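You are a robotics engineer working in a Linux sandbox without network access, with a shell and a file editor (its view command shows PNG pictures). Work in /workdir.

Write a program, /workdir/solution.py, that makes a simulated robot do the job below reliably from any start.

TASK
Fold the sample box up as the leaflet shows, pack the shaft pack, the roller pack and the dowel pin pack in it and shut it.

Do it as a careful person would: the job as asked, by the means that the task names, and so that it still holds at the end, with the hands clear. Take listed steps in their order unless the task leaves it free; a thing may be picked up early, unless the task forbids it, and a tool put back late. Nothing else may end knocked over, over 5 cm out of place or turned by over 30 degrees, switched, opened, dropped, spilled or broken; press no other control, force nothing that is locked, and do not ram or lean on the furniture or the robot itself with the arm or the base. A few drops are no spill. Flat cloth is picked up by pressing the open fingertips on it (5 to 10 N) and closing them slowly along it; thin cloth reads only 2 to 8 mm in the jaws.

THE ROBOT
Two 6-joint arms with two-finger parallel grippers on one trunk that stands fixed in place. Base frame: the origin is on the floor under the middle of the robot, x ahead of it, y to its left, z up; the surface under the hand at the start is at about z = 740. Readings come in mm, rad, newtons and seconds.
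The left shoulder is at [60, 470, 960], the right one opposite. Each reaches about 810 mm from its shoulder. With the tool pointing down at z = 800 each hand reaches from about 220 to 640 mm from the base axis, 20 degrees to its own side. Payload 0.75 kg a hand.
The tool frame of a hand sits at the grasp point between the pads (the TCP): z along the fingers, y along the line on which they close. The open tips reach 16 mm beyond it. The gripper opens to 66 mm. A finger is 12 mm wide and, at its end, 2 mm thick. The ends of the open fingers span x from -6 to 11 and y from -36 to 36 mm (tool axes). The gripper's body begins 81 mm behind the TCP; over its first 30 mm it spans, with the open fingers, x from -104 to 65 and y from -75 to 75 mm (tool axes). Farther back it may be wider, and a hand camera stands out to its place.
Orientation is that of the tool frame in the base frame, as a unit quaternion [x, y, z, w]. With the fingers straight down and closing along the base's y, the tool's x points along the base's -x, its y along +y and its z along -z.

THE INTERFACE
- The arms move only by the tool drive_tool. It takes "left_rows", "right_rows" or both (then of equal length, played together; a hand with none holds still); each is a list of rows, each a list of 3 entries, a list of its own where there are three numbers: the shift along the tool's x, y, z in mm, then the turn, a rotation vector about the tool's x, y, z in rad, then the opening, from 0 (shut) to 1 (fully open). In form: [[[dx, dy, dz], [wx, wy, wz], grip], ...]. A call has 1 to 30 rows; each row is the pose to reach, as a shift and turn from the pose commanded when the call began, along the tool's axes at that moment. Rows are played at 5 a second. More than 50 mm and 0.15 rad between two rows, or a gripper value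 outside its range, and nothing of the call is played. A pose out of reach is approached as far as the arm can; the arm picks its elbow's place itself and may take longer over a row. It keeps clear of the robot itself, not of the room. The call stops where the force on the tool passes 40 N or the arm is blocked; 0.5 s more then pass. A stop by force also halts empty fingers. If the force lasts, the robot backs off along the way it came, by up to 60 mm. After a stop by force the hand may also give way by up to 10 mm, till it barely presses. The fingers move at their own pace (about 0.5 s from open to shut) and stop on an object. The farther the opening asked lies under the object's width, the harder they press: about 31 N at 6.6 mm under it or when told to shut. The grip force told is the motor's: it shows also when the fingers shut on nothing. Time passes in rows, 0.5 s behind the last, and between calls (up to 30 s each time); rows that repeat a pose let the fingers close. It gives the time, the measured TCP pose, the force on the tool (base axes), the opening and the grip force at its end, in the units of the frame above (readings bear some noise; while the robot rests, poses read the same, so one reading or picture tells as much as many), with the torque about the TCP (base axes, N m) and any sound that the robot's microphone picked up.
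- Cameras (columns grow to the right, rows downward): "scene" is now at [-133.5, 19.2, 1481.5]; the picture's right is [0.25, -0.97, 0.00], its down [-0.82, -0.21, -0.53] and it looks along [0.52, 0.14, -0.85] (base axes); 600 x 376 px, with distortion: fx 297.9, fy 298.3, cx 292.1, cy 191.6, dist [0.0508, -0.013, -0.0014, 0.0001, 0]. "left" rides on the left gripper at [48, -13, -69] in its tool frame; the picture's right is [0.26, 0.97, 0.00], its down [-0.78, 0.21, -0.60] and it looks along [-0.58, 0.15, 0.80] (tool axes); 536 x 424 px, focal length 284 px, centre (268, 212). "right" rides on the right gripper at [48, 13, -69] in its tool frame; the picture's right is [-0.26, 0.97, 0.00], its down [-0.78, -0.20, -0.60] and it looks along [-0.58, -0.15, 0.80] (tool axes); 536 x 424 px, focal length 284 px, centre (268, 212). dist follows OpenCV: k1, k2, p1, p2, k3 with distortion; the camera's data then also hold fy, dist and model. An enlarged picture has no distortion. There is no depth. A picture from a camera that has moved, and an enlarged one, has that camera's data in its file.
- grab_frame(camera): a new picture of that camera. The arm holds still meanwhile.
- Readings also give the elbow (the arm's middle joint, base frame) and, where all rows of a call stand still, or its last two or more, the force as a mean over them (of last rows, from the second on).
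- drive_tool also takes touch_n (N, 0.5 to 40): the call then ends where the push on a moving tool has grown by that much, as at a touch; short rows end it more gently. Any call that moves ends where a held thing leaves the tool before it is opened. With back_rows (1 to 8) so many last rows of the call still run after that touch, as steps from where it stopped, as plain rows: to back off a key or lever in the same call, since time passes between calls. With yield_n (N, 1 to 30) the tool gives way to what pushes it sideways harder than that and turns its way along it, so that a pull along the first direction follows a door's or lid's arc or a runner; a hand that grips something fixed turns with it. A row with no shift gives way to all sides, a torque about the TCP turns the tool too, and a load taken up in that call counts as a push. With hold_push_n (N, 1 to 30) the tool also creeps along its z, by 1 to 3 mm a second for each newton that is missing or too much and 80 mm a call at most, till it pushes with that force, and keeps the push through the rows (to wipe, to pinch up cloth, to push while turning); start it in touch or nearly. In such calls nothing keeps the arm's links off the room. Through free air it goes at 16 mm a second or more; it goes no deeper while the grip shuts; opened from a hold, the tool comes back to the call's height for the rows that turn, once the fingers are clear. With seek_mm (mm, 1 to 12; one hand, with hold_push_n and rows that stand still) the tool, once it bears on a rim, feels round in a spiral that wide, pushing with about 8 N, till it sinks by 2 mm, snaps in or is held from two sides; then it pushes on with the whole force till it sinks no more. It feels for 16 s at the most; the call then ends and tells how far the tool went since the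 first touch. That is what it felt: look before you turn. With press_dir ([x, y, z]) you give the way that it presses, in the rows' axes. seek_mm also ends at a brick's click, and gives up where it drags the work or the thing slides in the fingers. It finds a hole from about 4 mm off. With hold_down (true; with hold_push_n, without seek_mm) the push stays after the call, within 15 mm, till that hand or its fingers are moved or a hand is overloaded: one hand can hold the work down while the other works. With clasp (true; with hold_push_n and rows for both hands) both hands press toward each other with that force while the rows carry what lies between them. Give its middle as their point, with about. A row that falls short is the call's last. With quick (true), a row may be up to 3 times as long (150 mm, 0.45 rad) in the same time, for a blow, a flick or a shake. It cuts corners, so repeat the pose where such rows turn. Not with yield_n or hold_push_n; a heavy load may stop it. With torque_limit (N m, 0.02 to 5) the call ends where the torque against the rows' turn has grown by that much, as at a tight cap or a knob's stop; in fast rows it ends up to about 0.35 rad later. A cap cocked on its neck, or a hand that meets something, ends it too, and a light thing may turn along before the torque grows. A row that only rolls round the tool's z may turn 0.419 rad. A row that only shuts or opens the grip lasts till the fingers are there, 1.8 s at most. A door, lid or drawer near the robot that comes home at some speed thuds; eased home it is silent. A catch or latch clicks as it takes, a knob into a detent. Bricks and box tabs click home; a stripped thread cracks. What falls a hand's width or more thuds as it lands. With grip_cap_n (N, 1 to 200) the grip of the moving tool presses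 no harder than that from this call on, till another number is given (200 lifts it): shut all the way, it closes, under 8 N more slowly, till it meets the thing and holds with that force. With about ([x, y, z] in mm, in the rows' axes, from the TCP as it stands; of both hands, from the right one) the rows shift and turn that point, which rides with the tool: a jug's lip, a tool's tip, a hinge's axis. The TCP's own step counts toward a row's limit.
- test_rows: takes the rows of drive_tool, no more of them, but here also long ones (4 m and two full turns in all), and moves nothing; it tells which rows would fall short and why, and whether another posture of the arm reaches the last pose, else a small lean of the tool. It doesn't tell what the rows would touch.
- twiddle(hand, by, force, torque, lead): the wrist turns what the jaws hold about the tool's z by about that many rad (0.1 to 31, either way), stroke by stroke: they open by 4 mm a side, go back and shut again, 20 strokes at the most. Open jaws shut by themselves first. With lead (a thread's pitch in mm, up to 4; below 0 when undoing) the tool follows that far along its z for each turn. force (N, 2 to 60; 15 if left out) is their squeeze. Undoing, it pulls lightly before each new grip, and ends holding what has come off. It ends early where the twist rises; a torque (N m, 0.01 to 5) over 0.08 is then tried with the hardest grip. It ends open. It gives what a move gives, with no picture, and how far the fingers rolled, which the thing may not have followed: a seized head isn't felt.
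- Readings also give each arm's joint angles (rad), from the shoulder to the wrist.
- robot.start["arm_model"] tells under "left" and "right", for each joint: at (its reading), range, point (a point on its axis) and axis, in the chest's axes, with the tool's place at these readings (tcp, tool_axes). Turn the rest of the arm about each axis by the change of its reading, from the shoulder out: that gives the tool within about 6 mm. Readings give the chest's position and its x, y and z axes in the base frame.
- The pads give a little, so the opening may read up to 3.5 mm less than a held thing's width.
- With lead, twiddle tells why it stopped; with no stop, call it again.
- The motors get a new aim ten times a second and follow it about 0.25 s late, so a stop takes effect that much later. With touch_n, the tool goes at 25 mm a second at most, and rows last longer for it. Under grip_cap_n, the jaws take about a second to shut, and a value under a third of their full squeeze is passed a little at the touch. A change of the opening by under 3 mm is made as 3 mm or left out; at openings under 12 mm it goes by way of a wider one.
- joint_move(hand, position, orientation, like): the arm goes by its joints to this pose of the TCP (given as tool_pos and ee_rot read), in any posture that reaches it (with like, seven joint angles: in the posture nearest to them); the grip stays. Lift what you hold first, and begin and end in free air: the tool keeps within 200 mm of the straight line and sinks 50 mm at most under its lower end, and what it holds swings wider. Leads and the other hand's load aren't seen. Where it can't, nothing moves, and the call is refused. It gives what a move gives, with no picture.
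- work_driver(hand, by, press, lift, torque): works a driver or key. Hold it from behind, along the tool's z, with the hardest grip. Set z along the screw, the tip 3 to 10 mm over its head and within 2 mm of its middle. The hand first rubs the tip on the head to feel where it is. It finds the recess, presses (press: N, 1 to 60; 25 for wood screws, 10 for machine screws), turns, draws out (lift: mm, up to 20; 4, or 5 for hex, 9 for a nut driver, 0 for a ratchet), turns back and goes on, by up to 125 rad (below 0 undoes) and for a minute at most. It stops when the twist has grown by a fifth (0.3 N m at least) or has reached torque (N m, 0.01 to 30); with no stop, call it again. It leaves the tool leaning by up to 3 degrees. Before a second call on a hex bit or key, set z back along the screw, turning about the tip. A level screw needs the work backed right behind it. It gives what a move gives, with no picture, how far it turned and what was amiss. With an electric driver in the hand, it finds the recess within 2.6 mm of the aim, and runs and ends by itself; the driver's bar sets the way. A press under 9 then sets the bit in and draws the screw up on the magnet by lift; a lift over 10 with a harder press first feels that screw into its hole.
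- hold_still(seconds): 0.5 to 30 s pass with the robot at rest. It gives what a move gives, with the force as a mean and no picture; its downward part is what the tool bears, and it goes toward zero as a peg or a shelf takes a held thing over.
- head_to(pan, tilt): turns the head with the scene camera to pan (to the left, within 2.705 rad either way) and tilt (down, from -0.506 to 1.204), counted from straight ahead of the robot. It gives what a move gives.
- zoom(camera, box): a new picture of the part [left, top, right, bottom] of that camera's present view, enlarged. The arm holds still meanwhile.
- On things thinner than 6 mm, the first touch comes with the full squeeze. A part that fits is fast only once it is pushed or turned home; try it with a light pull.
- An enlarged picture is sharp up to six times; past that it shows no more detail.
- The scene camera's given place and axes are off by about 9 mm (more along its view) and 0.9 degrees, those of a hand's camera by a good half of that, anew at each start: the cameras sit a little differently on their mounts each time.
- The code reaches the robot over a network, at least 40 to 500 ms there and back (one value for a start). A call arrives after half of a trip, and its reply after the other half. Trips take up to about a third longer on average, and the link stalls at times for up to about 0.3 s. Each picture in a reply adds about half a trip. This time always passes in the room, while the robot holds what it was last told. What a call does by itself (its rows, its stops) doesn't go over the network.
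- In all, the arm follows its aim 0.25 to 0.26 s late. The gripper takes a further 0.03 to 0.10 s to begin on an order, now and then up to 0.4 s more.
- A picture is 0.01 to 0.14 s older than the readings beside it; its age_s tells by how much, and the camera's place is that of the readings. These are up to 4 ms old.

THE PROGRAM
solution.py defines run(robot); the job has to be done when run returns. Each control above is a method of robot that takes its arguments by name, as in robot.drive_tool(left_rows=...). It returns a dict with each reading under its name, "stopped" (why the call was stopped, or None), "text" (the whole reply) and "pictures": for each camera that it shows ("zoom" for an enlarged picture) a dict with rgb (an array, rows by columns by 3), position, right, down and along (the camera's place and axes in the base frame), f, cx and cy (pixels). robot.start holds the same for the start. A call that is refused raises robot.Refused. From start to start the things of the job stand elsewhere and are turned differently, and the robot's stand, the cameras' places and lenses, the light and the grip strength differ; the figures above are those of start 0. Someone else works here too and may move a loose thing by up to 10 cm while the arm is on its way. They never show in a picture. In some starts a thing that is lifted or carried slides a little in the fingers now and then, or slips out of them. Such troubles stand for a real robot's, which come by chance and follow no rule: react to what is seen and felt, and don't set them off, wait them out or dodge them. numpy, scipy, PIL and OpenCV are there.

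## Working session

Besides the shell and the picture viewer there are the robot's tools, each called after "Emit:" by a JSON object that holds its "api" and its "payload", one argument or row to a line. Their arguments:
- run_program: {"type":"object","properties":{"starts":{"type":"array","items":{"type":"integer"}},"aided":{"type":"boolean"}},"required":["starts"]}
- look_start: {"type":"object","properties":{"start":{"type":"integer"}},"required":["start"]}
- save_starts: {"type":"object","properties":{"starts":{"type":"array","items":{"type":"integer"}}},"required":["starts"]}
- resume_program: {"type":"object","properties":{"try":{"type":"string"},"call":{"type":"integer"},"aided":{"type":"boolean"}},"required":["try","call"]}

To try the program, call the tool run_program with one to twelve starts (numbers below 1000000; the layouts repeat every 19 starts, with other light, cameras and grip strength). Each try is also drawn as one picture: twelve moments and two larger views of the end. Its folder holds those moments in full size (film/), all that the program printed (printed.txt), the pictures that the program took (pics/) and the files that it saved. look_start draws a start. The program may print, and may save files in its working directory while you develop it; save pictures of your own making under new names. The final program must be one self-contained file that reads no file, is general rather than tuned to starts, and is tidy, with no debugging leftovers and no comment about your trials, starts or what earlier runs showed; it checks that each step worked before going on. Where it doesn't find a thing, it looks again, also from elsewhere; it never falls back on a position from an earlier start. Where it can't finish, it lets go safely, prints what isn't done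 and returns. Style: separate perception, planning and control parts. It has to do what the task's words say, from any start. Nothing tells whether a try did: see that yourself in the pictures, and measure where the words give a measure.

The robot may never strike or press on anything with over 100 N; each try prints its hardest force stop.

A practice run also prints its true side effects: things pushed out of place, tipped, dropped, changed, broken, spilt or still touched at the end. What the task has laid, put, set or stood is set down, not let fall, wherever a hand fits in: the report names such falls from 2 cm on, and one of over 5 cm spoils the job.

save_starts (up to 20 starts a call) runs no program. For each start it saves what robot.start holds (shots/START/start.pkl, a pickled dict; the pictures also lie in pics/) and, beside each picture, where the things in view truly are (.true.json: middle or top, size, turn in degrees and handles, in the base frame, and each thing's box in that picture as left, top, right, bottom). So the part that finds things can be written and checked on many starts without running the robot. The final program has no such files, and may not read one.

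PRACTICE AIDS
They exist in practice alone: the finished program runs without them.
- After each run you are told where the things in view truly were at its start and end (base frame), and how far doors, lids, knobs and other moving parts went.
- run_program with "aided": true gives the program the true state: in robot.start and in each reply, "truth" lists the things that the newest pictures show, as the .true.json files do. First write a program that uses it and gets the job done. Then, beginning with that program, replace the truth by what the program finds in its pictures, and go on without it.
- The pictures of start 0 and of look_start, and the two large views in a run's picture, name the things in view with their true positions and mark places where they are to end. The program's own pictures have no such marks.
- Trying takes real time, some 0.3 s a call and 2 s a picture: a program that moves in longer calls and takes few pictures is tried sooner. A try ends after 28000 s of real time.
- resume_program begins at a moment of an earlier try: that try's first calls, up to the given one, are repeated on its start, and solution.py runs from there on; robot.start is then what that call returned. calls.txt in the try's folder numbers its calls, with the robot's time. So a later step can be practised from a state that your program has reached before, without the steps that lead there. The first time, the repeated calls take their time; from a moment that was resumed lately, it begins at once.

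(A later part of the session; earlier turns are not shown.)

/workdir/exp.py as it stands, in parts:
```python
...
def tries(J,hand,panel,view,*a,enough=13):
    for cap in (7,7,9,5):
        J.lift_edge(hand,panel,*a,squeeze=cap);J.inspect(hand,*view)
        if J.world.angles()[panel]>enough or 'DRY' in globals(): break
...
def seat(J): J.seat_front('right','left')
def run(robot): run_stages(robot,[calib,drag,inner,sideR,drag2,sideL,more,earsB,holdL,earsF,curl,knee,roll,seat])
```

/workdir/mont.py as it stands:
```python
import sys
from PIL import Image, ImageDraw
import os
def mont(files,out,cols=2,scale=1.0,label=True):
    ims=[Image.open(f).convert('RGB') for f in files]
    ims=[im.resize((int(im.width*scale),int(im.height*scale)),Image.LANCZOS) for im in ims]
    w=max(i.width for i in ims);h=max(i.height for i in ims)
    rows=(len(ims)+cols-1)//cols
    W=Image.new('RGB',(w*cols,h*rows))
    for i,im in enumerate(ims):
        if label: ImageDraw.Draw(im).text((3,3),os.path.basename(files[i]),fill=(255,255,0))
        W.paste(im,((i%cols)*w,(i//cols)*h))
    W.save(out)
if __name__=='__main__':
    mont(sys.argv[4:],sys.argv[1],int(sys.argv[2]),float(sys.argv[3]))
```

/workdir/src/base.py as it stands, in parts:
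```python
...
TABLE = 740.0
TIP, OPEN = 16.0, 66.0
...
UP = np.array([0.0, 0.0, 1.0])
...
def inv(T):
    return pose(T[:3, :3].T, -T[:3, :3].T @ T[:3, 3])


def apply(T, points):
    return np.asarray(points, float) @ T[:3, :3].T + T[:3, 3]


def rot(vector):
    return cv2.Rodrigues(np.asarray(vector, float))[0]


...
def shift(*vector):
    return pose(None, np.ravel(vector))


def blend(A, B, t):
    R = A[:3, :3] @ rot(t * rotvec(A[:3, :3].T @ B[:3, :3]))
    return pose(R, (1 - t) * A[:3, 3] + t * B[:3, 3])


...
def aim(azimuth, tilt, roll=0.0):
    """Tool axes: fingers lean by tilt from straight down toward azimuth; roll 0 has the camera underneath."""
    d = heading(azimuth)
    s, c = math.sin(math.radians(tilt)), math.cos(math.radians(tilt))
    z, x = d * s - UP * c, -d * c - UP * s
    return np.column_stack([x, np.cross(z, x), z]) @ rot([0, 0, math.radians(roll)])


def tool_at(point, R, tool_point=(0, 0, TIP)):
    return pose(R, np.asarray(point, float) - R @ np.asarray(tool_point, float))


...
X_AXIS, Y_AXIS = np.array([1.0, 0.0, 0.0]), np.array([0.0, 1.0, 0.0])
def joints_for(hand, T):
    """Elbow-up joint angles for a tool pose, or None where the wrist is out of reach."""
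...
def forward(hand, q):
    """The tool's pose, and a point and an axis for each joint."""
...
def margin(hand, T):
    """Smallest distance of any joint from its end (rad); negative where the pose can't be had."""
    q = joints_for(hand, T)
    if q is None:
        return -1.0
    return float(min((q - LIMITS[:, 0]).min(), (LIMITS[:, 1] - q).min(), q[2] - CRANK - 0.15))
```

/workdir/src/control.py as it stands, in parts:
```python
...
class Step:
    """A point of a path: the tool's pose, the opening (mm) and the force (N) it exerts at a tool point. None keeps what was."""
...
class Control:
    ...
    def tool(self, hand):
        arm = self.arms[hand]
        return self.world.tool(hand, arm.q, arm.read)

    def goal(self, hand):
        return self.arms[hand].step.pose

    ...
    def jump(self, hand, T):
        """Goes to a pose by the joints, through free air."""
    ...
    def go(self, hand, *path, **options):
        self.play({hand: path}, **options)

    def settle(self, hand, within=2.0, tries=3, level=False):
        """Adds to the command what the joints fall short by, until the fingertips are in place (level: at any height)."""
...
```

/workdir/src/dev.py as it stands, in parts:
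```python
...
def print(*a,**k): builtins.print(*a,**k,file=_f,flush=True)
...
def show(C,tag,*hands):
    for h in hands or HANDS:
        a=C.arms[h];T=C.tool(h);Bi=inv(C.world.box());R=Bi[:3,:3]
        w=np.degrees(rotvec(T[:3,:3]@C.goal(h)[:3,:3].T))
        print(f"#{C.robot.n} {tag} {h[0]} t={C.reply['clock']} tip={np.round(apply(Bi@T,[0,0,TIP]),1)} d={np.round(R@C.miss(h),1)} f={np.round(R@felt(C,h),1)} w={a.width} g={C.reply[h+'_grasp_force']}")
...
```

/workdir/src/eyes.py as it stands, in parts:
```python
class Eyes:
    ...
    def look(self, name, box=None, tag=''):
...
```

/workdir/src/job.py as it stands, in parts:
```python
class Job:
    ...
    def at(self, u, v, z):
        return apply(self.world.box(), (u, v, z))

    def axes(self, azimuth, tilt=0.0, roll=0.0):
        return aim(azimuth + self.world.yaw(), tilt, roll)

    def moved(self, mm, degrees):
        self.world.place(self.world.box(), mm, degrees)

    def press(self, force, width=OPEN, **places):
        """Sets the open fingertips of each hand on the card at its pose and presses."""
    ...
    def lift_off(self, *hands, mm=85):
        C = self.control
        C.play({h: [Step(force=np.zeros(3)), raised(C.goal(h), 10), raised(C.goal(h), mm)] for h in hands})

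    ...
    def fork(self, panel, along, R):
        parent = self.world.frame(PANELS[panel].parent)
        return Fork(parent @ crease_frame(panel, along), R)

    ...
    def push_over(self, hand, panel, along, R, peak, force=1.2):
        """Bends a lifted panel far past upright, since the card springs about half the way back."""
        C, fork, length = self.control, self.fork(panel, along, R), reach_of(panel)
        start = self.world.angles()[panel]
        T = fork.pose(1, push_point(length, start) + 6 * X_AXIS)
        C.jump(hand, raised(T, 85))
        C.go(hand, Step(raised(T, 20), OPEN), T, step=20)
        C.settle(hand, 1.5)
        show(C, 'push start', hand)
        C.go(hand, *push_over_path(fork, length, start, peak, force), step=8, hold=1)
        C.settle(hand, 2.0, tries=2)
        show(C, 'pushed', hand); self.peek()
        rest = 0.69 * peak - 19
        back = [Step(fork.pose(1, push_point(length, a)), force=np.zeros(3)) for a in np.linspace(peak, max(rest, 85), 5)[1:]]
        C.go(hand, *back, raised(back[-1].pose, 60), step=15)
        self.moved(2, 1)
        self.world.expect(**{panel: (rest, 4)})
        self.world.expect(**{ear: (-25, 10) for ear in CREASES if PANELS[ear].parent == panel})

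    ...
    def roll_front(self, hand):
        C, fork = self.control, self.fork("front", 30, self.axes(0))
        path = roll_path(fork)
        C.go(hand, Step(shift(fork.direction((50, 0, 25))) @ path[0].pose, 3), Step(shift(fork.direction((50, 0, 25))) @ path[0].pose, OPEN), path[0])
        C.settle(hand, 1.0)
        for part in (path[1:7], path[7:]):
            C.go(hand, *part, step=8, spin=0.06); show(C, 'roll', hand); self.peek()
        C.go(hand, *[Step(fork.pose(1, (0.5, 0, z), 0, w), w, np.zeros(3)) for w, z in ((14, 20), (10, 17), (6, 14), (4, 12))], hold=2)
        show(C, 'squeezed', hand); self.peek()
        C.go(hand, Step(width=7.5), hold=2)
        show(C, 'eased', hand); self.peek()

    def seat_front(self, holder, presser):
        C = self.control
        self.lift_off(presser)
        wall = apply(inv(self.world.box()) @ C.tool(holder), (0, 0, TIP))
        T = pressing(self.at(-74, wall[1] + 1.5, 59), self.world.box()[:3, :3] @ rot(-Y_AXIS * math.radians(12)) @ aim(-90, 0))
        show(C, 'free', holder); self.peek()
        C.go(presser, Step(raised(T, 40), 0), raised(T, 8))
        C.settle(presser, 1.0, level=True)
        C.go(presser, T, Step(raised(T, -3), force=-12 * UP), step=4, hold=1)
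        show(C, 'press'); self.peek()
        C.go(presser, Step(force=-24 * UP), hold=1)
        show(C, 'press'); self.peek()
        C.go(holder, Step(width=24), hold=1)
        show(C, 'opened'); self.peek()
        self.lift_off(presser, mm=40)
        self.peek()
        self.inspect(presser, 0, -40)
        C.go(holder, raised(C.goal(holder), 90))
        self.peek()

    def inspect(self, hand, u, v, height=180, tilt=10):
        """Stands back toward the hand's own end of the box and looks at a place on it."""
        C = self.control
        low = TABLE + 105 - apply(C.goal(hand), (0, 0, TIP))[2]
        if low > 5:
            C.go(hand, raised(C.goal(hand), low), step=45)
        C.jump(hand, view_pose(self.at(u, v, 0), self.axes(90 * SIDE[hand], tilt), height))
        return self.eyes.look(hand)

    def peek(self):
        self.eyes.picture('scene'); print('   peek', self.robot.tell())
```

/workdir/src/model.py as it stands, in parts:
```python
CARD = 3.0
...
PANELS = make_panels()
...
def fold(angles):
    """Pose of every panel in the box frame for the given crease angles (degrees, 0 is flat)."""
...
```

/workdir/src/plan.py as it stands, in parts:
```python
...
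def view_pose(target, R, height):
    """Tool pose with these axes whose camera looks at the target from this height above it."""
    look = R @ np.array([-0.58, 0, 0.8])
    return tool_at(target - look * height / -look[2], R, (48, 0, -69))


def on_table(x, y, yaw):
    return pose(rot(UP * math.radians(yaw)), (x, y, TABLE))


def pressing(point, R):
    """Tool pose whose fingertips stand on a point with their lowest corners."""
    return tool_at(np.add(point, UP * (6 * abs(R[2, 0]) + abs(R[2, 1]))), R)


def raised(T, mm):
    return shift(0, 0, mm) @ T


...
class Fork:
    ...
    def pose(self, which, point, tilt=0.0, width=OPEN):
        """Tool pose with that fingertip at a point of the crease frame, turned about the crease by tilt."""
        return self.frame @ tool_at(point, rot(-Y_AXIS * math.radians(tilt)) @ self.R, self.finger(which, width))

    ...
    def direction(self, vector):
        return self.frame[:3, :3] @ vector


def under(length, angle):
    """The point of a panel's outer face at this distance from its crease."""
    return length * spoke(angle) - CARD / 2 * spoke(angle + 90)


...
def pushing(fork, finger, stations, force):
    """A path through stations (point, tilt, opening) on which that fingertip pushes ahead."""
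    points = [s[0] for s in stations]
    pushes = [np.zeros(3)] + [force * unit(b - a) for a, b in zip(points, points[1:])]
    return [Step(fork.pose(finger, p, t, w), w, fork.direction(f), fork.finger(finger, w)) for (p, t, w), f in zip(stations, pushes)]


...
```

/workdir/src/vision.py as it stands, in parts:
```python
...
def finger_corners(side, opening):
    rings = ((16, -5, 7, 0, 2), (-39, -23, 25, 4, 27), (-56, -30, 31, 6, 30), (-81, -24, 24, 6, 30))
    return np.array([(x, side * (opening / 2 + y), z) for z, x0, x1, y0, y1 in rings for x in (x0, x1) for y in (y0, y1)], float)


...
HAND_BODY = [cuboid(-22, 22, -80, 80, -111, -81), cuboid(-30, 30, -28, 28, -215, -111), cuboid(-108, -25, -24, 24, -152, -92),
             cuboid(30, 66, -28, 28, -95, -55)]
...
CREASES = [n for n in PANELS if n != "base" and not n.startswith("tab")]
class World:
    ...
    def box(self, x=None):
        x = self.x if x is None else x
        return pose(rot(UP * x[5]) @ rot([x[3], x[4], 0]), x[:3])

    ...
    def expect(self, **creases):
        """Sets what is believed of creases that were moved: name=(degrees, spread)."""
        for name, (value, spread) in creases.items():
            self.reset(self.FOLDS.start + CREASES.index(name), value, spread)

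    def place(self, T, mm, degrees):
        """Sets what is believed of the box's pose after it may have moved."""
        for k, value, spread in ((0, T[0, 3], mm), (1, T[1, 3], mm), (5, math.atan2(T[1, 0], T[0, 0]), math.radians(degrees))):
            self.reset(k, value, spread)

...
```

```bash
cd /workdir && cat > geo.py <<'E'
"""static clearance helper: from geo import *"""
import numpy as np
from scipy.spatial import cKDTree
exec(''.join(open(f'/workdir/src/{p}.py').read() for p in ['base','model','vision','control','plan']))
np.set_printoptions(suppress=True,linewidth=200,precision=1)
def surf(c,n=7):
    t=np.linspace(0,1,n);a,b,d=np.meshgrid(t,t,t,indexing='ij');m=(a%1==0)|(b%1==0)|(d%1==0);a,b,d=a[m],b[m],d[m]
    c=c.reshape(2,2,2,3);return sum(c[i,j,k]*((a if i else 1-a)*(b if j else 1-b)*(d if k else 1-d))[:,None] for i in(0,1) for j in(0,1) for k in(0,1))
BODY=np.vstack([surf(b,9) for b in HAND_BODY])
def fingers(w): return np.vstack([surf(finger_corners(s,w)[4*k:4*k+8],8) for s in(1,-1) for k in range(3)])
def links(h,q):
    p=forward(h,q)[1];t=np.linspace(0,1,15)[:,None]
    return np.vstack([p[1]+(p[2]-p[1])*t,p[2]+(p[3]-p[2])*t])
def clear(TL,wL,TR,wR):
    P={}
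    for h,T,w in(('left',TL,wL),('right',TR,wR)):
        q=joints_for(h,T)
        if q is None: return None
        P[h]=(np.vstack([apply(T,BODY),apply(T,fingers(w))]),links(h,q))
    A,B=P['left'][0],P['right'][0]
    return round(cKDTree(A).query(B)[0].min()),round(min(cKDTree(P['left'][1]).query(B)[0].min(),cKDTree(P['right'][1]).query(A)[0].min())-45),round(100*margin('left',TL)),round(100*margin('right',TR))
def card_dist(box,angles,pts):
    out={};fr=fold(angles)
    for n,p in PANELS.items():
        q=apply(inv(box@fr[n]),pts);a=(q[:,:2]@p.normals.T-p.offsets).max(1);b=np.abs(q[:,2]-1.5)-1.5
        out[n]=np.where((a<0)&(b<0),np.maximum(a,b),np.hypot(np.maximum(a,0),np.maximum(b,0))).min()
    return out
def near(box,angles,T,w,lim=8):
    f=card_dist(box,angles,apply(T,fingers(w)));b=card_dist(box,angles,apply(T,BODY))
    r={k:round(v,1) for k,v in f.items() if v<lim};r.update({'B'+k:round(v) for k,v in b.items() if v<lim+6})
    z=apply(T,BODY)[:,2].min()-TABLE
    if z<15:r['table']=round(z)
    return r
E
cat > /tmp/t.py <<'E'
import sys;sys.path.insert(0,'/workdir')
from geo import *
for bx in ((398,52,-2),(415,40,0),(400,60,10)):
  B=on_table(*bx);print(bx)
  for ur in (20,35):
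    TR=tool_at(apply(B,(ur,-78,12)),B[:3,:3]@aim(0,0))
    for az,lean,tilt in ((-90,12,0),(-90,25,0),(90,12,0),(-90,12,20),(0,20,0),(-90,20,8)):
        R=B[:3,:3]@rot(-Y_AXIS*math.radians(lean))@rot(-X_AXIS*math.radians(tilt))@aim(az,0)
        print(ur,az,lean,tilt,[clear(tool_at(apply(B,(-76,-77,z)),R),0,TR,9) for z in(56,75,100)],np.degrees(joints_for('left',tool_at(apply(B,(-76,-77,56)),R))))
E
python3 /tmp/t.py
```

```text
(398, 52, -2)
20 -90 12 0 [(8, 5, 41, 21), (9, -10, 44, 21), (9, -22, 47, 21)] [ 66.4  46.5  66.2 -12.2  62.6 -20.4]
20 -90 25 0 [(28, 21, 45, 21), (28, 11, 48, 21), (28, 2, 52, 21)] [ 71.   44.3  73.8 -28.4  55.9  -6.1]
20 90 12 0 [(8, 5, 27, 21), (9, -10, 28, 21), (9, -22, 29, 21)] [ 66.4  46.5  66.2 -12.2  62.6 159.6]
20 -90 12 20 [(7, 14, 59, 21), (9, 6, 62, 21), (8, -2, 67, 21)] [ 62.2  36.2  88.8   0.   31.8 -31.9]
20 0 20 0 [(4, -20, 44, 21), (4, -26, 47, 21), (5, -32, 50, 21)] [ 69.2  44.8  71.2 -21.9  57.9  78. ]
20 -90 20 8 [(22, 18, 52, 21), (23, 9, 56, 21), (23, 0, 59, 21)] [ 67.8  40.1  80.8 -20.8  45.1 -12.6]
35 -90 12 0 [(23, 12, 41, 17), (23, -1, 44, 17), (24, -12, 47, 17)] [ 66.4  46.5  66.2 -12.2  62.6 -20.4]
35 -90 25 0 [(43, 29, 45, 17), (43, 20, 48, 17), (43, 11, 52, 17)] [ 71.   44.3  73.8 -28.4  55.9  -6.1]
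35 90 12 0 [(23, 12, 27, 17), (23, -1, 28, 17), (24, -10, 29, 17)] [ 66.4  46.5  66.2 -12.2  62.6 159.6]
35 -90 12 20 [(22, 26, 59, 17), (23, 19, 62, 17), (22, 10, 67, 17)] [ 62.2  36.2  88.8   0.   31.8 -31.9]
35 0 20 0 [(17, -8, 44, 17), (17, -14, 47, 17), (17, -22, 50, 17)] [ 69.2  44.8  71.2 -21.9  57.9  78. ]
35 -90 20 8 [(37, 27, 52, 17), (38, 19, 56, 17), (38, 10, 59, 17)] [ 67.8  40.1  80.8 -20.8  45.1 -12.6]
(415, 40, 0)
20 -90 12 0 [(8, 4, 32, 19), (9, -12, 34, 19), (9, -29, 37, 19)] [ 65.2  51.8  56.  -11.8  67.6 -20.7]
20 -90 25 0 [(28, 18, 37, 19), (28, 6, 40, 19), (28, -3, 43, 19)] [ 69.7  49.   64.6 -27.2  60.2  -7.9]
20 90 12 0 [(8, 4, 27, 19), (9, -12, 28, 19), (9, -25, 30, 19)] [ 65.2  51.8  56.  -11.8  67.6 159.3]
20 -90 12 20 [(7, 13, 53, 19), (9, 6, 56, 19), (8, -3, 60, 19)] [ 61.3  39.9  81.8  -0.7  35.2 -30.3]
20 0 20 0 [(4, -23, 35, 19), (4, -29, 38, 19), (5, -35, 41, 19)] [ 68.   49.7  61.7 -20.9  62.5  76.7]
20 -90 20 8 [(22, 15, 45, 19), (23, 6, 48, 19), (23, -3, 52, 19)] [ 66.6  44.2  72.8 -19.8  49.  -13.5]
35 -90 12 0 [(23, 5, 32, 14), (23, -10, 34, 14), (24, -25, 37, 14)] [ 65.2  51.8  56.  -11.8  67.6 -20.7]
35 -90 25 0 [(43, 24, 37, 14), (43, 15, 40, 14), (43, 5, 43, 14)] [ 69.7  49.   64.6 -27.2  60.2  -7.9]
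35 90 12 0 [(23, 9, 27, 14), (23, -4, 28, 14), (24, -14, 30, 14)] [ 65.2  51.8  56.  -11.8  67.6 159.3]
35 -90 12 20 [(22, 21, 53, 14), (23, 13, 56, 14), (22, 4, 60, 14)] [ 61.3  39.9  81.8  -0.7  35.2 -30.3]
35 0 20 0 [(17, -13, 35, 14), (17, -17, 38, 14), (17, -25, 41, 14)] [ 68.   49.7  61.7 -20.9  62.5  76.7]
35 -90 20 8 [(37, 23, 45, 14), (38, 15, 48, 14), (38, 6, 52, 14)] [ 66.6  44.2  72.8 -19.8  49.  -13.5]
(400, 60, 10)
20 -90 12 0 [(8, -11, 32, 9), (9, -28, 34, 9), (9, -42, 37, 9)] [ 65.2  51.7  56.  -12.4  69.6 -10.7]
20 -90 25 0 [(28, 6, 34, 9), (28, -11, 37, 9), (28, -27, 40, 9)] [ 69.9  50.7  61.3 -27.1  65.9   0.6]
20 90 12 0 [(8, -2, 10, 9), (9, -19, 11, 9), (9, -32, 12, 9)] [ 65.2  51.7  56.  -12.4  69.6 169.3]
20 -90 12 20 [(7, -6, 54, 9), (9, -12, 58, 9), (8, -21, 62, 9)] [ 62.7  38.9  83.6  -8.5  35.1 -13.5]
20 0 20 0 [(4, -30, 34, 9), (4, -36, 36, 9), (5, -40, 39, 9)] [ 68.1  50.8  59.5 -21.3  66.9  86.1]
20 -90 20 8 [(22, -7, 44, 9), (23, -16, 47, 9), (23, -25, 51, 9)] [ 67.3  44.8  71.7 -22.1  52.9  -2.3]
35 -90 12 0 [(23, -24, 32, -2), (23, -39, 34, -2), (24, -41, 37, -2)] [ 65.2  51.7  56.  -12.4  69.6 -10.7]
35 -90 25 0 [(43, -7, 34, -2), (43, -21, 37, -2), (43, -28, 40, -2)] [ 69.9  50.7  61.3 -27.1  65.9   0.6]
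35 90 12 0 [(23, 0, 10, -2), (23, -15, 11, -2), (24, -23, 12, -2)] [ 65.2  51.7  56.  -12.4  69.6 169.3]
35 -90 12 20 [(22, -3, 54, -2), (23, -11, 58, -2), (22, -19, 62, -2)] [ 62.7  38.9  83.6  -8.5  35.1 -13.5]
35 0 20 0 [(17, -24, 34, -2), (17, -26, 36, -2), (17, -30, 39, -2)] [ 68.1  50.8  59.5 -21.3  66.9  86.1]
35 -90 20 8 [(37, -10, 44, -2), (38, -16, 47, -2), (38, -22, 51, -2)] [ 67.3  44.8  71.7 -22.1  52.9  -2.3]
```

```bash
cd /workdir && python3 - <<'E'
p='/workdir/src/job.py';s=open(p).read()
a=s.index("    def seat_front(");b=s.index("    def inspect(")
s=s[:a]+'''    def seat_front(self, holder, presser):
        C = self.control
        self.lift_off(presser, mm=65)
        wall = apply(inv(self.world.box()) @ C.tool(holder), (0, 0, TIP))
        R = self.world.box()[:3, :3] @ rot(-Y_AXIS * math.radians(28)) @ aim(-90, 6)
        T, away = (pressing(self.at(-72, wall[1] + v, z), R) for v, z in ((1.5, 59), (90, 80)))
        show(C, 'free', holder); self.peek()
        C.go(presser, Step(away, 0), raised(T, 8))
        C.settle(presser, 1.0, level=True)
        C.go(presser, T, Step(raised(T, -3), force=-12 * UP), step=4, hold=1)
        show(C, 'press'); self.peek()
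        C.go(presser, Step(force=-24 * UP), hold=1)
        show(C, 'press'); self.peek()
        C.go(holder, Step(width=24), hold=1)
        show(C, 'opened'); self.peek()
        C.go(presser, Step(force=np.zeros(3)), raised(T, 10), away)
        self.peek()
        self.inspect(presser, 0, 40)
        C.go(holder, raised(C.goal(holder), 90))
        self.peek()

'''+s[b:]
s=s.replace('self.fork("front", 30, self.axes(0))','self.fork("front", 25, self.axes(0))')
open(p,'w').write(s)
E
./mk exp.py && ./dr 10 | tail -8; ./mk exp.py 35 knee
```

```text
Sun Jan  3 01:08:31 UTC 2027
== checkpoint earsB call 0 t=0.0
== checkpoint holdL call 0 t=0.0
== checkpoint earsF call 0 t=0.0
== checkpoint curl call 0 t=0.0
== checkpoint knee call 0 t=0.0
== checkpoint roll call 0 t=0.0
== checkpoint seat call 0 t=0.0
sim s 389
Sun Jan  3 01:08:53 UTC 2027
resume runs/035_start10 call 208
```

Emit:
{"api": "resume_program", "payload": {
  "try": "runs/035_start10",
  "call": 208,
  "aided": true
}}

```text
start 10: the program ran to its end; ended at 358 s after 27 calls; force stops 0; side effects: none; picture: runs/037_start10/film.png
truly, at the start (base frame, mm): sample box middle [347.0, 102.0, 741.0], turned -10.0 degrees; shaft pack middle [576.0, -216.0, 752.0], turned 97.0 degrees; sample box inside top [348.0, 104.0, 743.0], turned -10.0 degrees; roller pack middle [481.0, -209.0, 754.0], turned 160.0 degrees; dowel pin pack middle [258.0, -245.0, 750.0], turned -124.0 degrees; sample box back wall middle [366.0, 209.0, 741.0], turned to -0.0 degrees (shut 90.0, open 0.0); sample box left side middle [226.0, 124.0, 741.0], turned to 0.0 degrees (shut 90.0, open 0.0); sample box front wall middle [328.0, -4.0, 741.0], turned to -0.0 degrees (shut 90.0, open 0.0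); sample box right side middle [469.0, 81.0, 741.0], turned to 0.0 degrees (shut 90.0, open 0.0); sample box left back ear middle [245.0, 229.0, 741.0], turned to 0.0 degrees (shut 90.0, open 0.0); sample box wall top middle [323.0, -34.0, 741.0], turned to -0.0 degrees (shut 90.0, open 0.0); sample box left front ear middle [207.0, 18.0, 741.0], turned to -0.0 degrees (shut 90.0, open 0.0); sample box right back ear middle [487.0, 187.0, 741.0], turned to 0.0 degrees (shut 90.0, open 0.0); sample box inner wall middle [318.0, -63.0, 741.0], turned to -0.0 degrees (shut 90.0, open 0.0); sample box right front ear middle [450.0, -25.0, 741.0], turned to -0.0 degrees (shut 90.0, open 0.0); sample box lid middle [384.0, 310.0, 741.0], turned to 0.0 degrees (shut 90.0, open 0.0)
truly, at the end (base frame, mm): sample box middle [399.0, 51.0, 742.0], turned -3.0 degrees; shaft pack middle [576.0, -216.0, 752.0], turned 97.0 degrees; sample box inside top [399.0, 52.0, 743.0], turned -3.0 degrees; roller pack middle [481.0, -209.0, 754.0], turned 160.0 degrees; dowel pin pack middle [258.0, -245.0, 750.0], turned -124.0 degrees; sample box wall top middle [395.0, -28.0, 795.0], turned to 79.1 degrees (shut 90.0, open 0.0); sample box inner wall middle [395.0, -24.0, 770.0], turned to 99.9 degrees (shut 90.0, open 0.0); sample box front wall middle [395.0, -31.0, 768.0], turned to 89.6 degrees (shut 90.0, open 0.0); sample box lid middle [410.0, 262.0, 741.0], turned to 0.0 degrees (shut 90.0, open 0.0); sample box back wall middle [405.0, 159.0, 741.0], turned to -0.0 degrees (shut 90.0, open 0.0); sample box right side middle [496.0, 46.0, 768.0], turned to 88.8 degrees (shut 90.0, open 0.0); sample box left back ear middle [336.0, 133.0, 769.0], turned to 88.0 degrees (shut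 90.0, open 0.0); sample box right back ear middle [471.0, 128.0, 769.0], turned to 85.0 degrees (shut 90.0, open 0.0); sample box left lid wing middle [298.0, 271.0, 742.0], turned to 0.0 degrees (shut 90.0, open 0.0); sample box right lid wing middle [523.0, 259.0, 742.0], turned to 0.1 degrees (shut 90.0, open 0.0); sample box left side middle [302.0, 56.0, 768.0], turned to 88.8 degrees (shut 90.0, open 0.0)
truly, parts that move: sample box back wall turns from 90 (shut) to 0 (open) degrees: -0 at the start, -0.5 to -0 on the way, -0 at the end; sample box left side turns from 90 (shut) to 0 (open) degrees: 0 at the start, 0 to 88.8 on the way, 88.8 at the end; sample box front wall turns from 90 (shut) to 0 (open) degrees: -0 at the start, -0 to 90.5 on the way, 89.6 at the end; sample box right side turns from 90 (shut) to 0 (open) degrees: 0 at the start, 0 to 88.8 on the way, 88.8 at the end; sample box left back ear turns from 90 (shut) to 0 (open) degrees: 0 at the start, 0 to 88 on the way, 88 at the end; sample box wall top turns from 90 (shut) to 0 (open) degrees: -0 at the start, -0 to 79.4 on the way, 79.1 at the end; sample box left front ear turns from 90 (shut) to 0 (open) degrees: -0 at the start, -0 to -0 on the way, -0 at the end; sample box right back ear turns from 90 (shut) to 0 (open) degrees: 0 at the start, 0 to 85 on the way, 85 at the end
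```

```bash
cd /workdir && cut -c1-250 runs/037_start10/log.txt; tail -20 runs/037_start10/calls.txt | cut -c1-200
```

```text
#211 roll r t=330.7 tip=[ 27.4 -64.6  65.8] d=[ 2.4 -4.7 -0.7] f=[ 0.8  2.9 -0.2] w=66.1 g=0.1
   peek [399.0, 53.0, 741.0] -2.0 0 inner=86 top=9 front=77 earBL=88 earBR=85 sideL=86 sideR=84
#213 roll r t=335.0 tip=[ 28.  -70.2  28. ] d=[3.  5.1 8.3] f=[-1.9 -2.6 -4.7] w=18.0 g=9.4
   peek [399.0, 53.0, 741.0] -2.0 0 inner=129 top=29 earBL=88 earBR=85 sideR=88 sideL=88
#215 squeezed r t=337.2 tip=[ 26.6 -73.4  26.5] d=[ 1.6  6.6 13. ] f=[-1.1 -2.  -5.8] w=12.8 g=15.1
   peek [398.0, 52.0, 741.0] -2.0 0 inner=126 top=44 earBL=88 earBR=85 sideR=88 sideL=88
#217 eased r t=338.7 tip=[ 26.8 -73.9  25.6] d=[ 1.8  6.1 12.1] f=[-1.6 -2.6 -4.5] w=11.3 g=10.7
   peek [398.0, 52.0, 741.0] -2.0 0 inner=124 top=49 earBL=88 earBR=85 sideR=88 sideL=88
== checkpoint roll call 218 t=338.7
#219 free r t=341.1 tip=[ 26.6 -74.7  25.2] d=[ 1.6  5.3 11.7] f=[-1.6 -2.4 -4. ] w=10.4 g=8.5
   peek [398.0, 52.0, 742.0] -2.0 0 inner=122 top=53 earBL=88 earBR=85 sideR=88 sideL=88
#223 press l t=347.2 tip=[-72.2 -72.   57.5] d=[-0.2  1.3  0.5] f=[ -1.2   2.1 -10.2] w=0.0 g=16.6
#223 press r t=347.2 tip=[ 26.6 -75.9  24.2] d=[ 1.6  4.1 10.7] f=[-1.5 -2.2 -3.4] w=9.0 g=5.2
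   peek [398.0, 52.0, 742.0] -2.0 0 inner=120 top=60 sideL=89 sideR=88 earBL=88 earBR=85
#225 press l t=348.9 tip=[-72.4 -71.7  56.5] d=[-0.4  1.5 -0.5] f=[ -1.4   2.3 -21.5] w=0.0 g=17.0
#225 press r t=348.9 tip=[ 26.7 -76.8  23.2] d=[1.7 3.2 9.7] f=[-1.9 -2.6 -1.9] w=9.0 g=6.4
   peek [399.0, 51.0, 742.0] -3.0 0 inner=110 top=70 sideL=89 sideR=88 earBL=88 earBR=85
   EXTRA 227 [('heard', 'click, click')]
#227 opened l t=350.5 tip=[-72.2 -71.1  55.3] d=[-0.2  2.1 -1.7] f=[ -1.5   2.5 -21.4] w=0.0 g=16.8
#227 opened r t=350.5 tip=[ 26.5 -79.1  21.6] d=[1.5 0.9 8.1] f=[-1.6 -2.  -0.3] w=24.1 g=0.1
   peek [399.0, 51.0, 741.0] -3.0 0 inner=100 top=79 sideL=89 sideR=89 earBL=88 earBR=85
   peek [399.0, 51.0, 742.0] -3.0 0 inner=100 top=79 sideL=89 earBL=88 sideR=89 earBR=85
  #233  left s=0.85 n=43 z=11 [397.2  47.7] -2.9 inner=8 sideR=83 earBR=75~3 earFR=88~5 sideL=83 earBL=90~2 earFL=90 | T [399.0, 51.0, 742.0] -3.0 0 inner=100 top=79 sideR=89 earBL=88 earBR=85 sideL=89
   peek [399.0, 51.0, 742.0] -3.0 0 top=79 inner=100 sideR=89 earBL=88 earBR=85 sideL=89
== checkpoint seat call 235 t=357.8
216 337.3 s grab_frame
217 338.7 s drive_tool
218 338.9 s grab_frame
219 341.1 s drive_tool
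220 341.2 s grab_frame
221 344.0 s drive_tool
222 345.2 s drive_tool
223 347.2 s drive_tool
224 347.4 s grab_frame
225 348.9 s drive_tool
226 349.1 s grab_frame
227 350.5 s drive_tool
228 350.7 s grab_frame
229 353.3 s drive_tool
230 353.4 s grab_frame
231 354.4 s drive_tool
232 356.2 s joint_move
233 356.4 s grab_frame
234 357.8 s drive_tool
235 358.0 s grab_frame
```

```bash
cd /workdir
python3 - <<'E'
p='/workdir/src/plan.py';s=open(p).read()
s+='''

def back_path(fork):
    """The lower finger wedges under the flap and carries the lid up till the back wall stands."""
    points = [np.array([262.0, 0, 0.5]), np.array([236.0, 0, 1.0])] + [under(r, a) for r, a in ((218, 5), (203, 14), (195, 26))]
    points += [under(192, a) for a in np.linspace(38, 90, 5)]
    return pushing(fork, 1, [(p, -42, OPEN) for p in points], 0.5)
'''
open(p,'w').write(s)
p='/workdir/src/job.py';s=open(p).read()
b=s.index("    def inspect(")
s=s[:b]+'''    def carry_box(self, goal):
        """Takes the box by its front wall and slides it to a new pose."""
        C, hand = self.control, "right"
        T = tool_at(self.at(0, -78, 28), self.axes(0))
        C.jump(hand, raised(T, 70))
        C.go(hand, Step(raised(T, 40), 40), T, step=20)
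        C.go(hand, Step(width=5), hold=2)
        start = self.world.box()
        grip, felt = inv(start) @ C.goal(hand), inv(start) @ C.tool(hand)
        C.go(hand, *[blend(start, goal, t) @ grip for t in np.linspace(0, 1, 5)[1:]], step=15, spin=0.06, hold=1)
        C.settle(hand, 2.0, level=True)
        show(C, 'carried', hand)
        self.world.place(C.tool(hand) @ inv(felt), 4, 2)
        C.go(hand, Step(width=40), Step(), raised(C.goal(hand), 75))

    def raise_back(self, hand):
        C, fork = self.control, self.fork("back", 0, self.axes(0))
        path = back_path(fork)
        C.jump(hand, raised(path[0].pose, 80))
        C.go(hand, Step(raised(path[0].pose, 15), OPEN), path[0], step=20)
        C.settle(hand, 1.0)
        for part in (path[1:4], path[4:7], path[7:]):
            C.go(hand, *part, step=12); show(C, 'back', hand); self.peek()
        back = [Step(s.pose, force=np.zeros(3)) for s in path[-2:2:-1]]
        C.go(hand, *back, shift(fork.direction(75 * X_AXIS)) @ back[-1].pose, step=20)
        C.go(hand, raised(C.goal(hand), 130))
        self.peek()

'''+s[b:]
s=s.replace("""        self.world.expect(**{ear: (-25, 10) for ear in CREASES if PANELS[ear].parent == panel})""","""        self.world.expect(**{ear: (-25, 10) for ear in CREASES if PANELS[ear].parent == panel})""")
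open(p,'w').write(s)
p='/workdir/exp.py';s=open(p).read()
s=s.replace("def run(robot)","""def carry(J):
    J.world.expect(front=(90,0.5),top=(79,1),inner=(100,1),earFL=(89,0.05),earFR=(89,0.05),sideL=(88,2),sideR=(88,2),earBR=(86,3),earBL=(88,3))
    J.carry_box(on_table(400,-40,0));J.inspect('right',0,-60)
    J.inspect('left',0,200)
def flap(J): tries(J,'left','flap',(0,260),0,J.axes(0))
def back(J):
    J.press(15,right=pressing(J.at(0,30,CARD),J.axes(90,15)));J.moved(2,0.5)
    J.raise_back('left')
    J.world.expect(back=(30,12),lid=(0,4),flap=(20,8));J.inspect('left',0,200,260)
def run(robot)""").replace("roll,seat]","roll,seat,carry,flap,back]")
open(p,'w').write(s)
E
./mk exp.py && ./dr 10 | tail -12; ./mk exp.py 37 seat
```

```text
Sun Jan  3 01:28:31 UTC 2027
== checkpoint holdL call 0 t=0.0
== checkpoint earsF call 0 t=0.0
== checkpoint curl call 0 t=0.0
== checkpoint knee call 0 t=0.0
== checkpoint roll call 0 t=0.0
== checkpoint seat call 0 t=0.0
== checkpoint carry call 0 t=0.0
== checkpoint flap call 0 t=0.0
raise_back:1051 go left {'hands': 2}
raise_back:1053 go left {'hands': 7}
== checkpoint back call 0 t=0.0
sim s 457
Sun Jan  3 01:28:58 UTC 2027
resume runs/037_start10 call 235
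```

```bash
cd /workdir && python3 - <<'E'
p='/workdir/src/job.py';s=open(p).read()
a=s.index("    def carry_box(");b=s.index("    def raise_back(")
s=s[:a]+'''    def grip_box(self):
        """The right hand takes the box by its front wall."""
        C, T = self.control, tool_at(self.at(0, -78, 28), self.axes(0))
        C.jump("right", raised(T, 70))
        C.go("right", Step(raised(T, 40), 40), T, step=20)
        C.go("right", Step(width=5), hold=2)
        self.moved(2, 1)

    def carry_box(self, goal):
        """Slides the gripped box to a new pose."""
        C, start = self.control, self.world.box()
        grip, felt = inv(start) @ C.goal("right"), inv(start) @ C.tool("right")
        C.go("right", *[blend(start, goal, t) @ grip for t in np.linspace(0, 1, 5)[1:]], step=15, spin=0.06, hold=1)
        C.settle("right", 2.0, level=True)
        show(C, 'carried', "right")
        self.world.place(C.tool("right") @ inv(felt), 4, 2)

    def release_box(self):
        self.control.go("right", Step(width=40), Step(), raised(self.control.goal("right"), 75))

'''+s[b:]
open(p,'w').write(s)
p='/workdir/exp.py';s=open(p).read()
s=s.replace("J.carry_box(on_table(400,-40,0));J.inspect('right',0,-60)","J.grip_box();J.carry_box(on_table(400,-40,0))")
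s=s.replace("    J.press(15,right=pressing(J.at(0,30,CARD),J.axes(90,15)));J.moved(2,0.5)\n","")
open(p,'w').write(s)
E
./mk exp.py && ./dr 10 | tail -6; ./mk exp.py 37 seat
```

```text
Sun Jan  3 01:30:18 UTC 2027
== checkpoint roll call 0 t=0.0
== checkpoint seat call 0 t=0.0
== checkpoint carry call 0 t=0.0
== checkpoint flap call 0 t=0.0
== checkpoint back call 0 t=0.0
sim s 445
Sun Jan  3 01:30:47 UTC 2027
resume runs/037_start10 call 235
```

Emit:
{"api": "resume_program", "payload": {
  "try": "runs/037_start10",
  "call": 235,
  "aided": true
}}

```text
start 10: the program ran to its end; ended at 409 s after 32 calls; force stops 0; side effects: samples front is still touched; samples inner is still touched; picture: runs/038_start10/film.png
truly, at the start (base frame, mm): sample box middle [347.0, 102.0, 741.0], turned -10.0 degrees; shaft pack middle [576.0, -216.0, 752.0], turned 97.0 degrees; sample box inside top [348.0, 104.0, 743.0], turned -10.0 degrees; roller pack middle [481.0, -209.0, 754.0], turned 160.0 degrees; dowel pin pack middle [258.0, -245.0, 750.0], turned -124.0 degrees; sample box back wall middle [366.0, 209.0, 741.0], turned to -0.0 degrees (shut 90.0, open 0.0); sample box left side middle [226.0, 124.0, 741.0], turned to 0.0 degrees (shut 90.0, open 0.0); sample box front wall middle [328.0, -4.0, 741.0], turned to -0.0 degrees (shut 90.0, open 0.0); sample box right side middle [469.0, 81.0, 741.0], turned to 0.0 degrees (shut 90.0, open 0.0); sample box left back ear middle [245.0, 229.0, 741.0], turned to 0.0 degrees (shut 90.0, open 0.0); sample box wall top middle [323.0, -34.0, 741.0], turned to -0.0 degrees (shut 90.0, open 0.0); sample box left front ear middle [207.0, 18.0, 741.0], turned to -0.0 degrees (shut 90.0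, open 0.0); sample box right back ear middle [487.0, 187.0, 741.0], turned to 0.0 degrees (shut 90.0, open 0.0); sample box inner wall middle [318.0, -63.0, 741.0], turned to -0.0 degrees (shut 90.0, open 0.0); sample box right front ear middle [450.0, -25.0, 741.0], turned to -0.0 degrees (shut 90.0, open 0.0); sample box lid middle [384.0, 310.0, 741.0], turned to 0.0 degrees (shut 90.0, open 0.0)
truly, at the end (base frame, mm): sample box middle [405.0, -40.0, 742.0], turned 0.0 degrees; shaft pack middle [576.0, -216.0, 752.0], turned 97.0 degrees; sample box inside top [405.0, -38.0, 743.0], turned 0.0 degrees; roller pack middle [481.0, -209.0, 754.0], turned 160.0 degrees; dowel pin pack middle [258.0, -245.0, 750.0], turned -124.0 degrees; sample box wall top middle [405.0, -118.0, 796.0], turned to 75.5 degrees (shut 90.0, open 0.0); sample box inner wall middle [405.0, -115.0, 770.0], turned to 104.8 degrees (shut 90.0, open 0.0); sample box front wall middle [405.0, -122.0, 769.0], turned to 89.8 degrees (shut 90.0, open 0.0); sample box left front ear middle [337.0, -119.0, 769.0], turned to 89.6 degrees (shut 90.0, open 0.0); sample box right front ear middle [473.0, -118.0, 769.0], turned to 89.6 degrees (shut 90.0, open 0.0); sample box left side middle [308.0, -40.0, 768.0], turned to 88.8 degrees (shut 90.0, open 0.0); sample box right side middle [502.0, -40.0, 768.0], turned to 88.8 degrees (shut 90.0, open 0.0); sample box lid flap middle [404.0, 255.0, 819.0], turned to 20.0 degrees (shut 90.0, open 0.0); sample box left back ear middle [337.0, 39.0, 769.0], turned to 88.1 degrees (shut 90.0, open 0.0); sample box right back ear middle [472.0, 41.0, 769.0], turned to 85.0 degrees (shut 90.0, open 0.0); sample box back wall middle [404.0, 67.0, 751.0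], turned to 19.9 degrees (shut 90.0, open 0.0)
truly, parts that move: sample box back wall turns from 90 (shut) to 0 (open) degrees: -0 at the start, -0.5 to 79.9 on the way, 19.9 at the end; sample box left side turns from 90 (shut) to 0 (open) degrees: 0 at the start, 0 to 88.8 on the way, 88.8 at the end; sample box front wall turns from 90 (shut) to 0 (open) degrees: -0 at the start, -0 to 90.5 on the way, 89.8 at the end; sample box right side turns from 90 (shut) to 0 (open) degrees: 0 at the start, 0 to 88.8 on the way, 88.8 at the end; sample box left back ear turns from 90 (shut) to 0 (open) degrees: 0 at the start, 0 to 88.1 on the way, 88.1 at the end; sample box wall top turns from 90 (shut) to 0 (open) degrees: -0 at the start, -0 to 79.4 on the way, 75.5 at the end; sample box left front ear turns from 90 (shut) to 0 (open) degrees: -0 at the start, -0 to 90 on the way, 89.6 at the end; sample box right back ear turns from 90 (shut) to 0 (open) degrees: 0 at the start, 0 to 85 on the way, 85 at the end
```

```bash
cd /workdir && cut -c1-330 runs/038_start10/log.txt | sed 's/inner=[0-9]* //g; s/ear[BF][LR]=[0-9~]* //g; s/side[LR]=[0-9~]* //g'; ls runs/038_start10/*.png; python3 mont.py /tmp/m.png 3 0.8 runs/038_start10/fit*.png
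```

```text
#239 carried r t=364.6 tip=[  10.4 -165.4   27.4] d=[-0.8 -0.1 -0.6] f=[ 0.8  0.9 -0.5] w=8.7 g=14.6
  #241  left s=0.96 n=85 z=0 [401.  -41.3] -0.2 front=90 top=79 | T [404.0, -38.0, 742.0] 0.0 0 top=78 earBR=85
== checkpoint carry call 241 t=365.7
  lift flap [-14.42   1.19   1.5 ] 59.2
  lifted 52.5
  #251  left s=0.45 n=81 z=2 [401.3 -41.8] -0.4 front=90 top=79 flap=16~2 | T [405.0, -39.0, 742.0] 0.0 0 top=78 flap=20 earBR=85
== checkpoint flap call 251 t=383.5
#257 back l t=393.2 tip=[ -0.3 256.8  69.4] d=[-0.3  2.5 -1.8] f=[ 1.7 -2.   2.5] w=66.1 g=0.0
   peek [406.0, -41.0, 742.0] 0.0 0 top=78 flap=26 lid=7 earBL=88
#259 back l t=396.6 tip=[ -0.2 180.6 172. ] d=[-0.2  1.6  0.1] f=[ 0.4 -1.1  0.3] w=66.1 g=0.0
   peek [407.0, -41.0, 745.0] 0.0 2 top=78 flap=21 lid=14 earBL=88
#261 back l t=399.9 tip=[  0.4  59.5 216.3] d=[0.4 1.  0.8] f=[ 0.7 -1.6 -1.8] w=66.1 g=0.1
   peek [406.0, -41.0, 743.0] 0.0 1 flap=21 top=77 lid=11 back=80
   peek [405.0, -40.0, 742.0] 0.0 0 top=76 flap=20 back=20 lid=-2
  #267  left NOFIT [401.3 -41.8] -0.4 front=90 top=79 back=30~12 flap=20~8 | T [405.0, -40.0, 742.0] 0.0 0 top=76 flap=20 back=20 lid=-2
== checkpoint back call 267 t=409.0
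runs/038_start10/film.png
runs/038_start10/fit241_left.png
runs/038_start10/fit251_left.png
runs/038_start10/fit267_left.png
```

View /tmp/m.png

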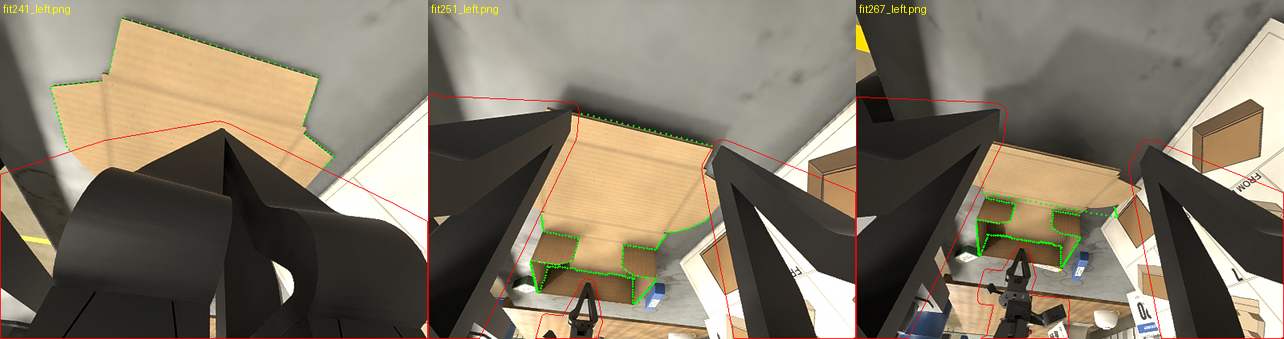

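```bash
cd /workdir
python3 - <<'E'
p='/workdir/src/plan.py';s=open(p).read()
s=s.replace("look = R @ np.array([-0.58, 0, 0.8])","look = R @ np.array([-0.36, 0, 0.93])")
open(p,'w').write(s)
p='/workdir/src/job.py';s=open(p).read()
s=s.replace("""        C.settle(hand, 2.0, tries=2)
        show(C, 'pushed', hand); self.peek()
""","""        C.settle(hand, 2.0, tries=2)
        show(C, 'pushed', hand); self.peek()
        if peak > 165:
            C.go(hand, Step(force=-6 * UP), hold=1)
            show(C, 'flattened', hand); self.peek()
""")
open(p,'w').write(s)
p='/workdir/exp.py';s=open(p).read()
s=s.replace("def run(robot)","""def holdB(J):
    C=J.control
    J.release_box()
    T=pressing(J.at(0,-77,57),J.axes(90,0))
    C.jump('right',raised(T,60));C.go('right',Step(raised(T,10),0));C.settle('right',1,level=True)
    for f in (12,22,32):
        C.go('right',T,Step(force=-f*UP),step=4,hold=1);show(C,'top','right');J.peek()
    J.lift_off('right',mm=50)
    J.press(15,2,right=pressing(J.at(0,108,CARD),J.axes(90,38)));J.moved(2,0.5);J.world.expect(back=(0,0.05),lid=(0,0.05));J.eyes.look('left')
def wingL(J):
    tries(J,'left','wingL',(-90,220),225,J.axes(90))
    J.push_over('left','wingL',225,J.axes(90),172);J.inspect('left',-60,220)
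def wingR(J):
    tries(J,'left','wingR',(90,220),225,J.axes(90))
    J.push_over('left','wingR',225,J.axes(90),172);J.inspect('left',60,220)
def flap2(J):
    J.push_over('left','flap',0,J.axes(0),122);J.inspect('left',0,250)
    J.lift_off('right');J.peek()
def run(robot)""").replace("flap,back]","flap,back,holdB,wingL,wingR,flap2]")
open(p,'w').write(s)
E
./mk exp.py && ./dr 10 | tail -32; ./mk exp.py 38 back
```

```text
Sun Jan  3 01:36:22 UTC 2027
lift_edge:930 go left {'fing-base': 1, 'fing-sideL': 4, 'hands': 8}
inspect:1070 go left {'hands': 7}
inspect:1071 jump left {'hands': 7}
== checkpoint sideL call 0 t=0.0
== checkpoint more call 0 t=0.0
== checkpoint earsB call 0 t=0.0
== checkpoint holdL call 0 t=0.0
== checkpoint earsF call 0 t=0.0
== checkpoint curl call 0 t=0.0
== checkpoint knee call 0 t=0.0
== checkpoint roll call 0 t=0.0
seat_front:1029 go right {'hands': 1}
== checkpoint seat call 0 t=0.0
grip_box:1035 jump right {'hands': 1}
grip_box:1036 go right {'hands': 20}
== checkpoint carry call 0 t=0.0
== checkpoint flap call 0 t=0.0
== checkpoint back call 0 t=0.0
holdB:1232 go right {'fing-front': 3, 'fing-top': 0, 'fing-inner': 1}
holdB:1232 go right {'fing-front': 3, 'fing-top': 0, 'fing-inner': 1}
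holdB:1232 go right {'fing-front': 3, 'fing-top': 0, 'fing-inner': 1}
== checkpoint holdB call 0 t=0.0
== checkpoint wingL call 0 t=0.0
lift_edge:927 go left {'margin': 1, 'fing-lid': 1, 'fing-wingR': 1}
lift_edge:927 DRIVEN left 1 body 175
lift_edge:930 go left {'margin': -7, 'fing-lid': -1}
lift_edge:930 DRIVEN left -7 body 171
inspect:1070 go left {'margin': 8}
inspect:1071 jump left {'margin': 8}
== checkpoint wingR call 0 t=0.0
== checkpoint flap2 call 0 t=0.0
sim s 560
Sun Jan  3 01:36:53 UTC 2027
resume runs/038_start10 call 267
```

```bash
cd /workdir && python3 - <<'E'
p='/workdir/src/plan.py';s=open(p).read()
s=s.replace("look = R @ np.array([-0.36, 0, 0.93])","look = R @ np.array([-0.58, 0, 0.8])")
open(p,'w').write(s)
p='/workdir/exp.py';s=open(p).read()
s=s.replace("(-90,220),225,J.axes(90))","(-90,150,180,0),235,J.axes(-90,6))").replace("(90,220),225,J.axes(90))","(90,150,180,0),235,J.axes(-90,6))")
s=s.replace("225,J.axes(90),172)","230,J.axes(-90,12),172)").replace("J.inspect('left',-60,220)","J.inspect('left',-60,150,180,0)").replace("J.inspect('left',60,220)","J.inspect('left',60,150,180,0)")
s=s.replace("J.at(0,108,CARD),J.axes(90,38)","J.at(0,102,CARD),J.axes(90,39)").replace("J.inspect('left',0,250)","J.inspect('left',0,200,180,0)")
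open(p,'w').write(s)
E
./mk exp.py && ./dr 10 | tail -12; ./mk exp.py 38 back
```

```text
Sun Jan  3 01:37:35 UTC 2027
holdB:1232 go right {'fing-front': 3, 'fing-top': 0, 'fing-inner': 1}
holdB:1232 go right {'fing-front': 3, 'fing-top': 0, 'fing-inner': 1}
holdB:1232 go right {'fing-front': 3, 'fing-top': 0, 'fing-inner': 1}
== checkpoint holdB call 0 t=0.0
lift_edge:927 go left {'fing-lid': 0, 'fing-wingL': 5, 'hands': 20}
lift_edge:930 go left {'fing-lid': -1, 'hands': 19}
== checkpoint wingL call 0 t=0.0
lift_edge:927 go left {'fing-lid': 0, 'fing-wingR': 1, 'hands': 20}
lift_edge:930 go left {'fing-lid': -1, 'hands': 19}
== checkpoint wingR call 0 t=0.0
== checkpoint flap2 call 0 t=0.0
sim s 559
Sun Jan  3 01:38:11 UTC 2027
resume runs/038_start10 call 267
```

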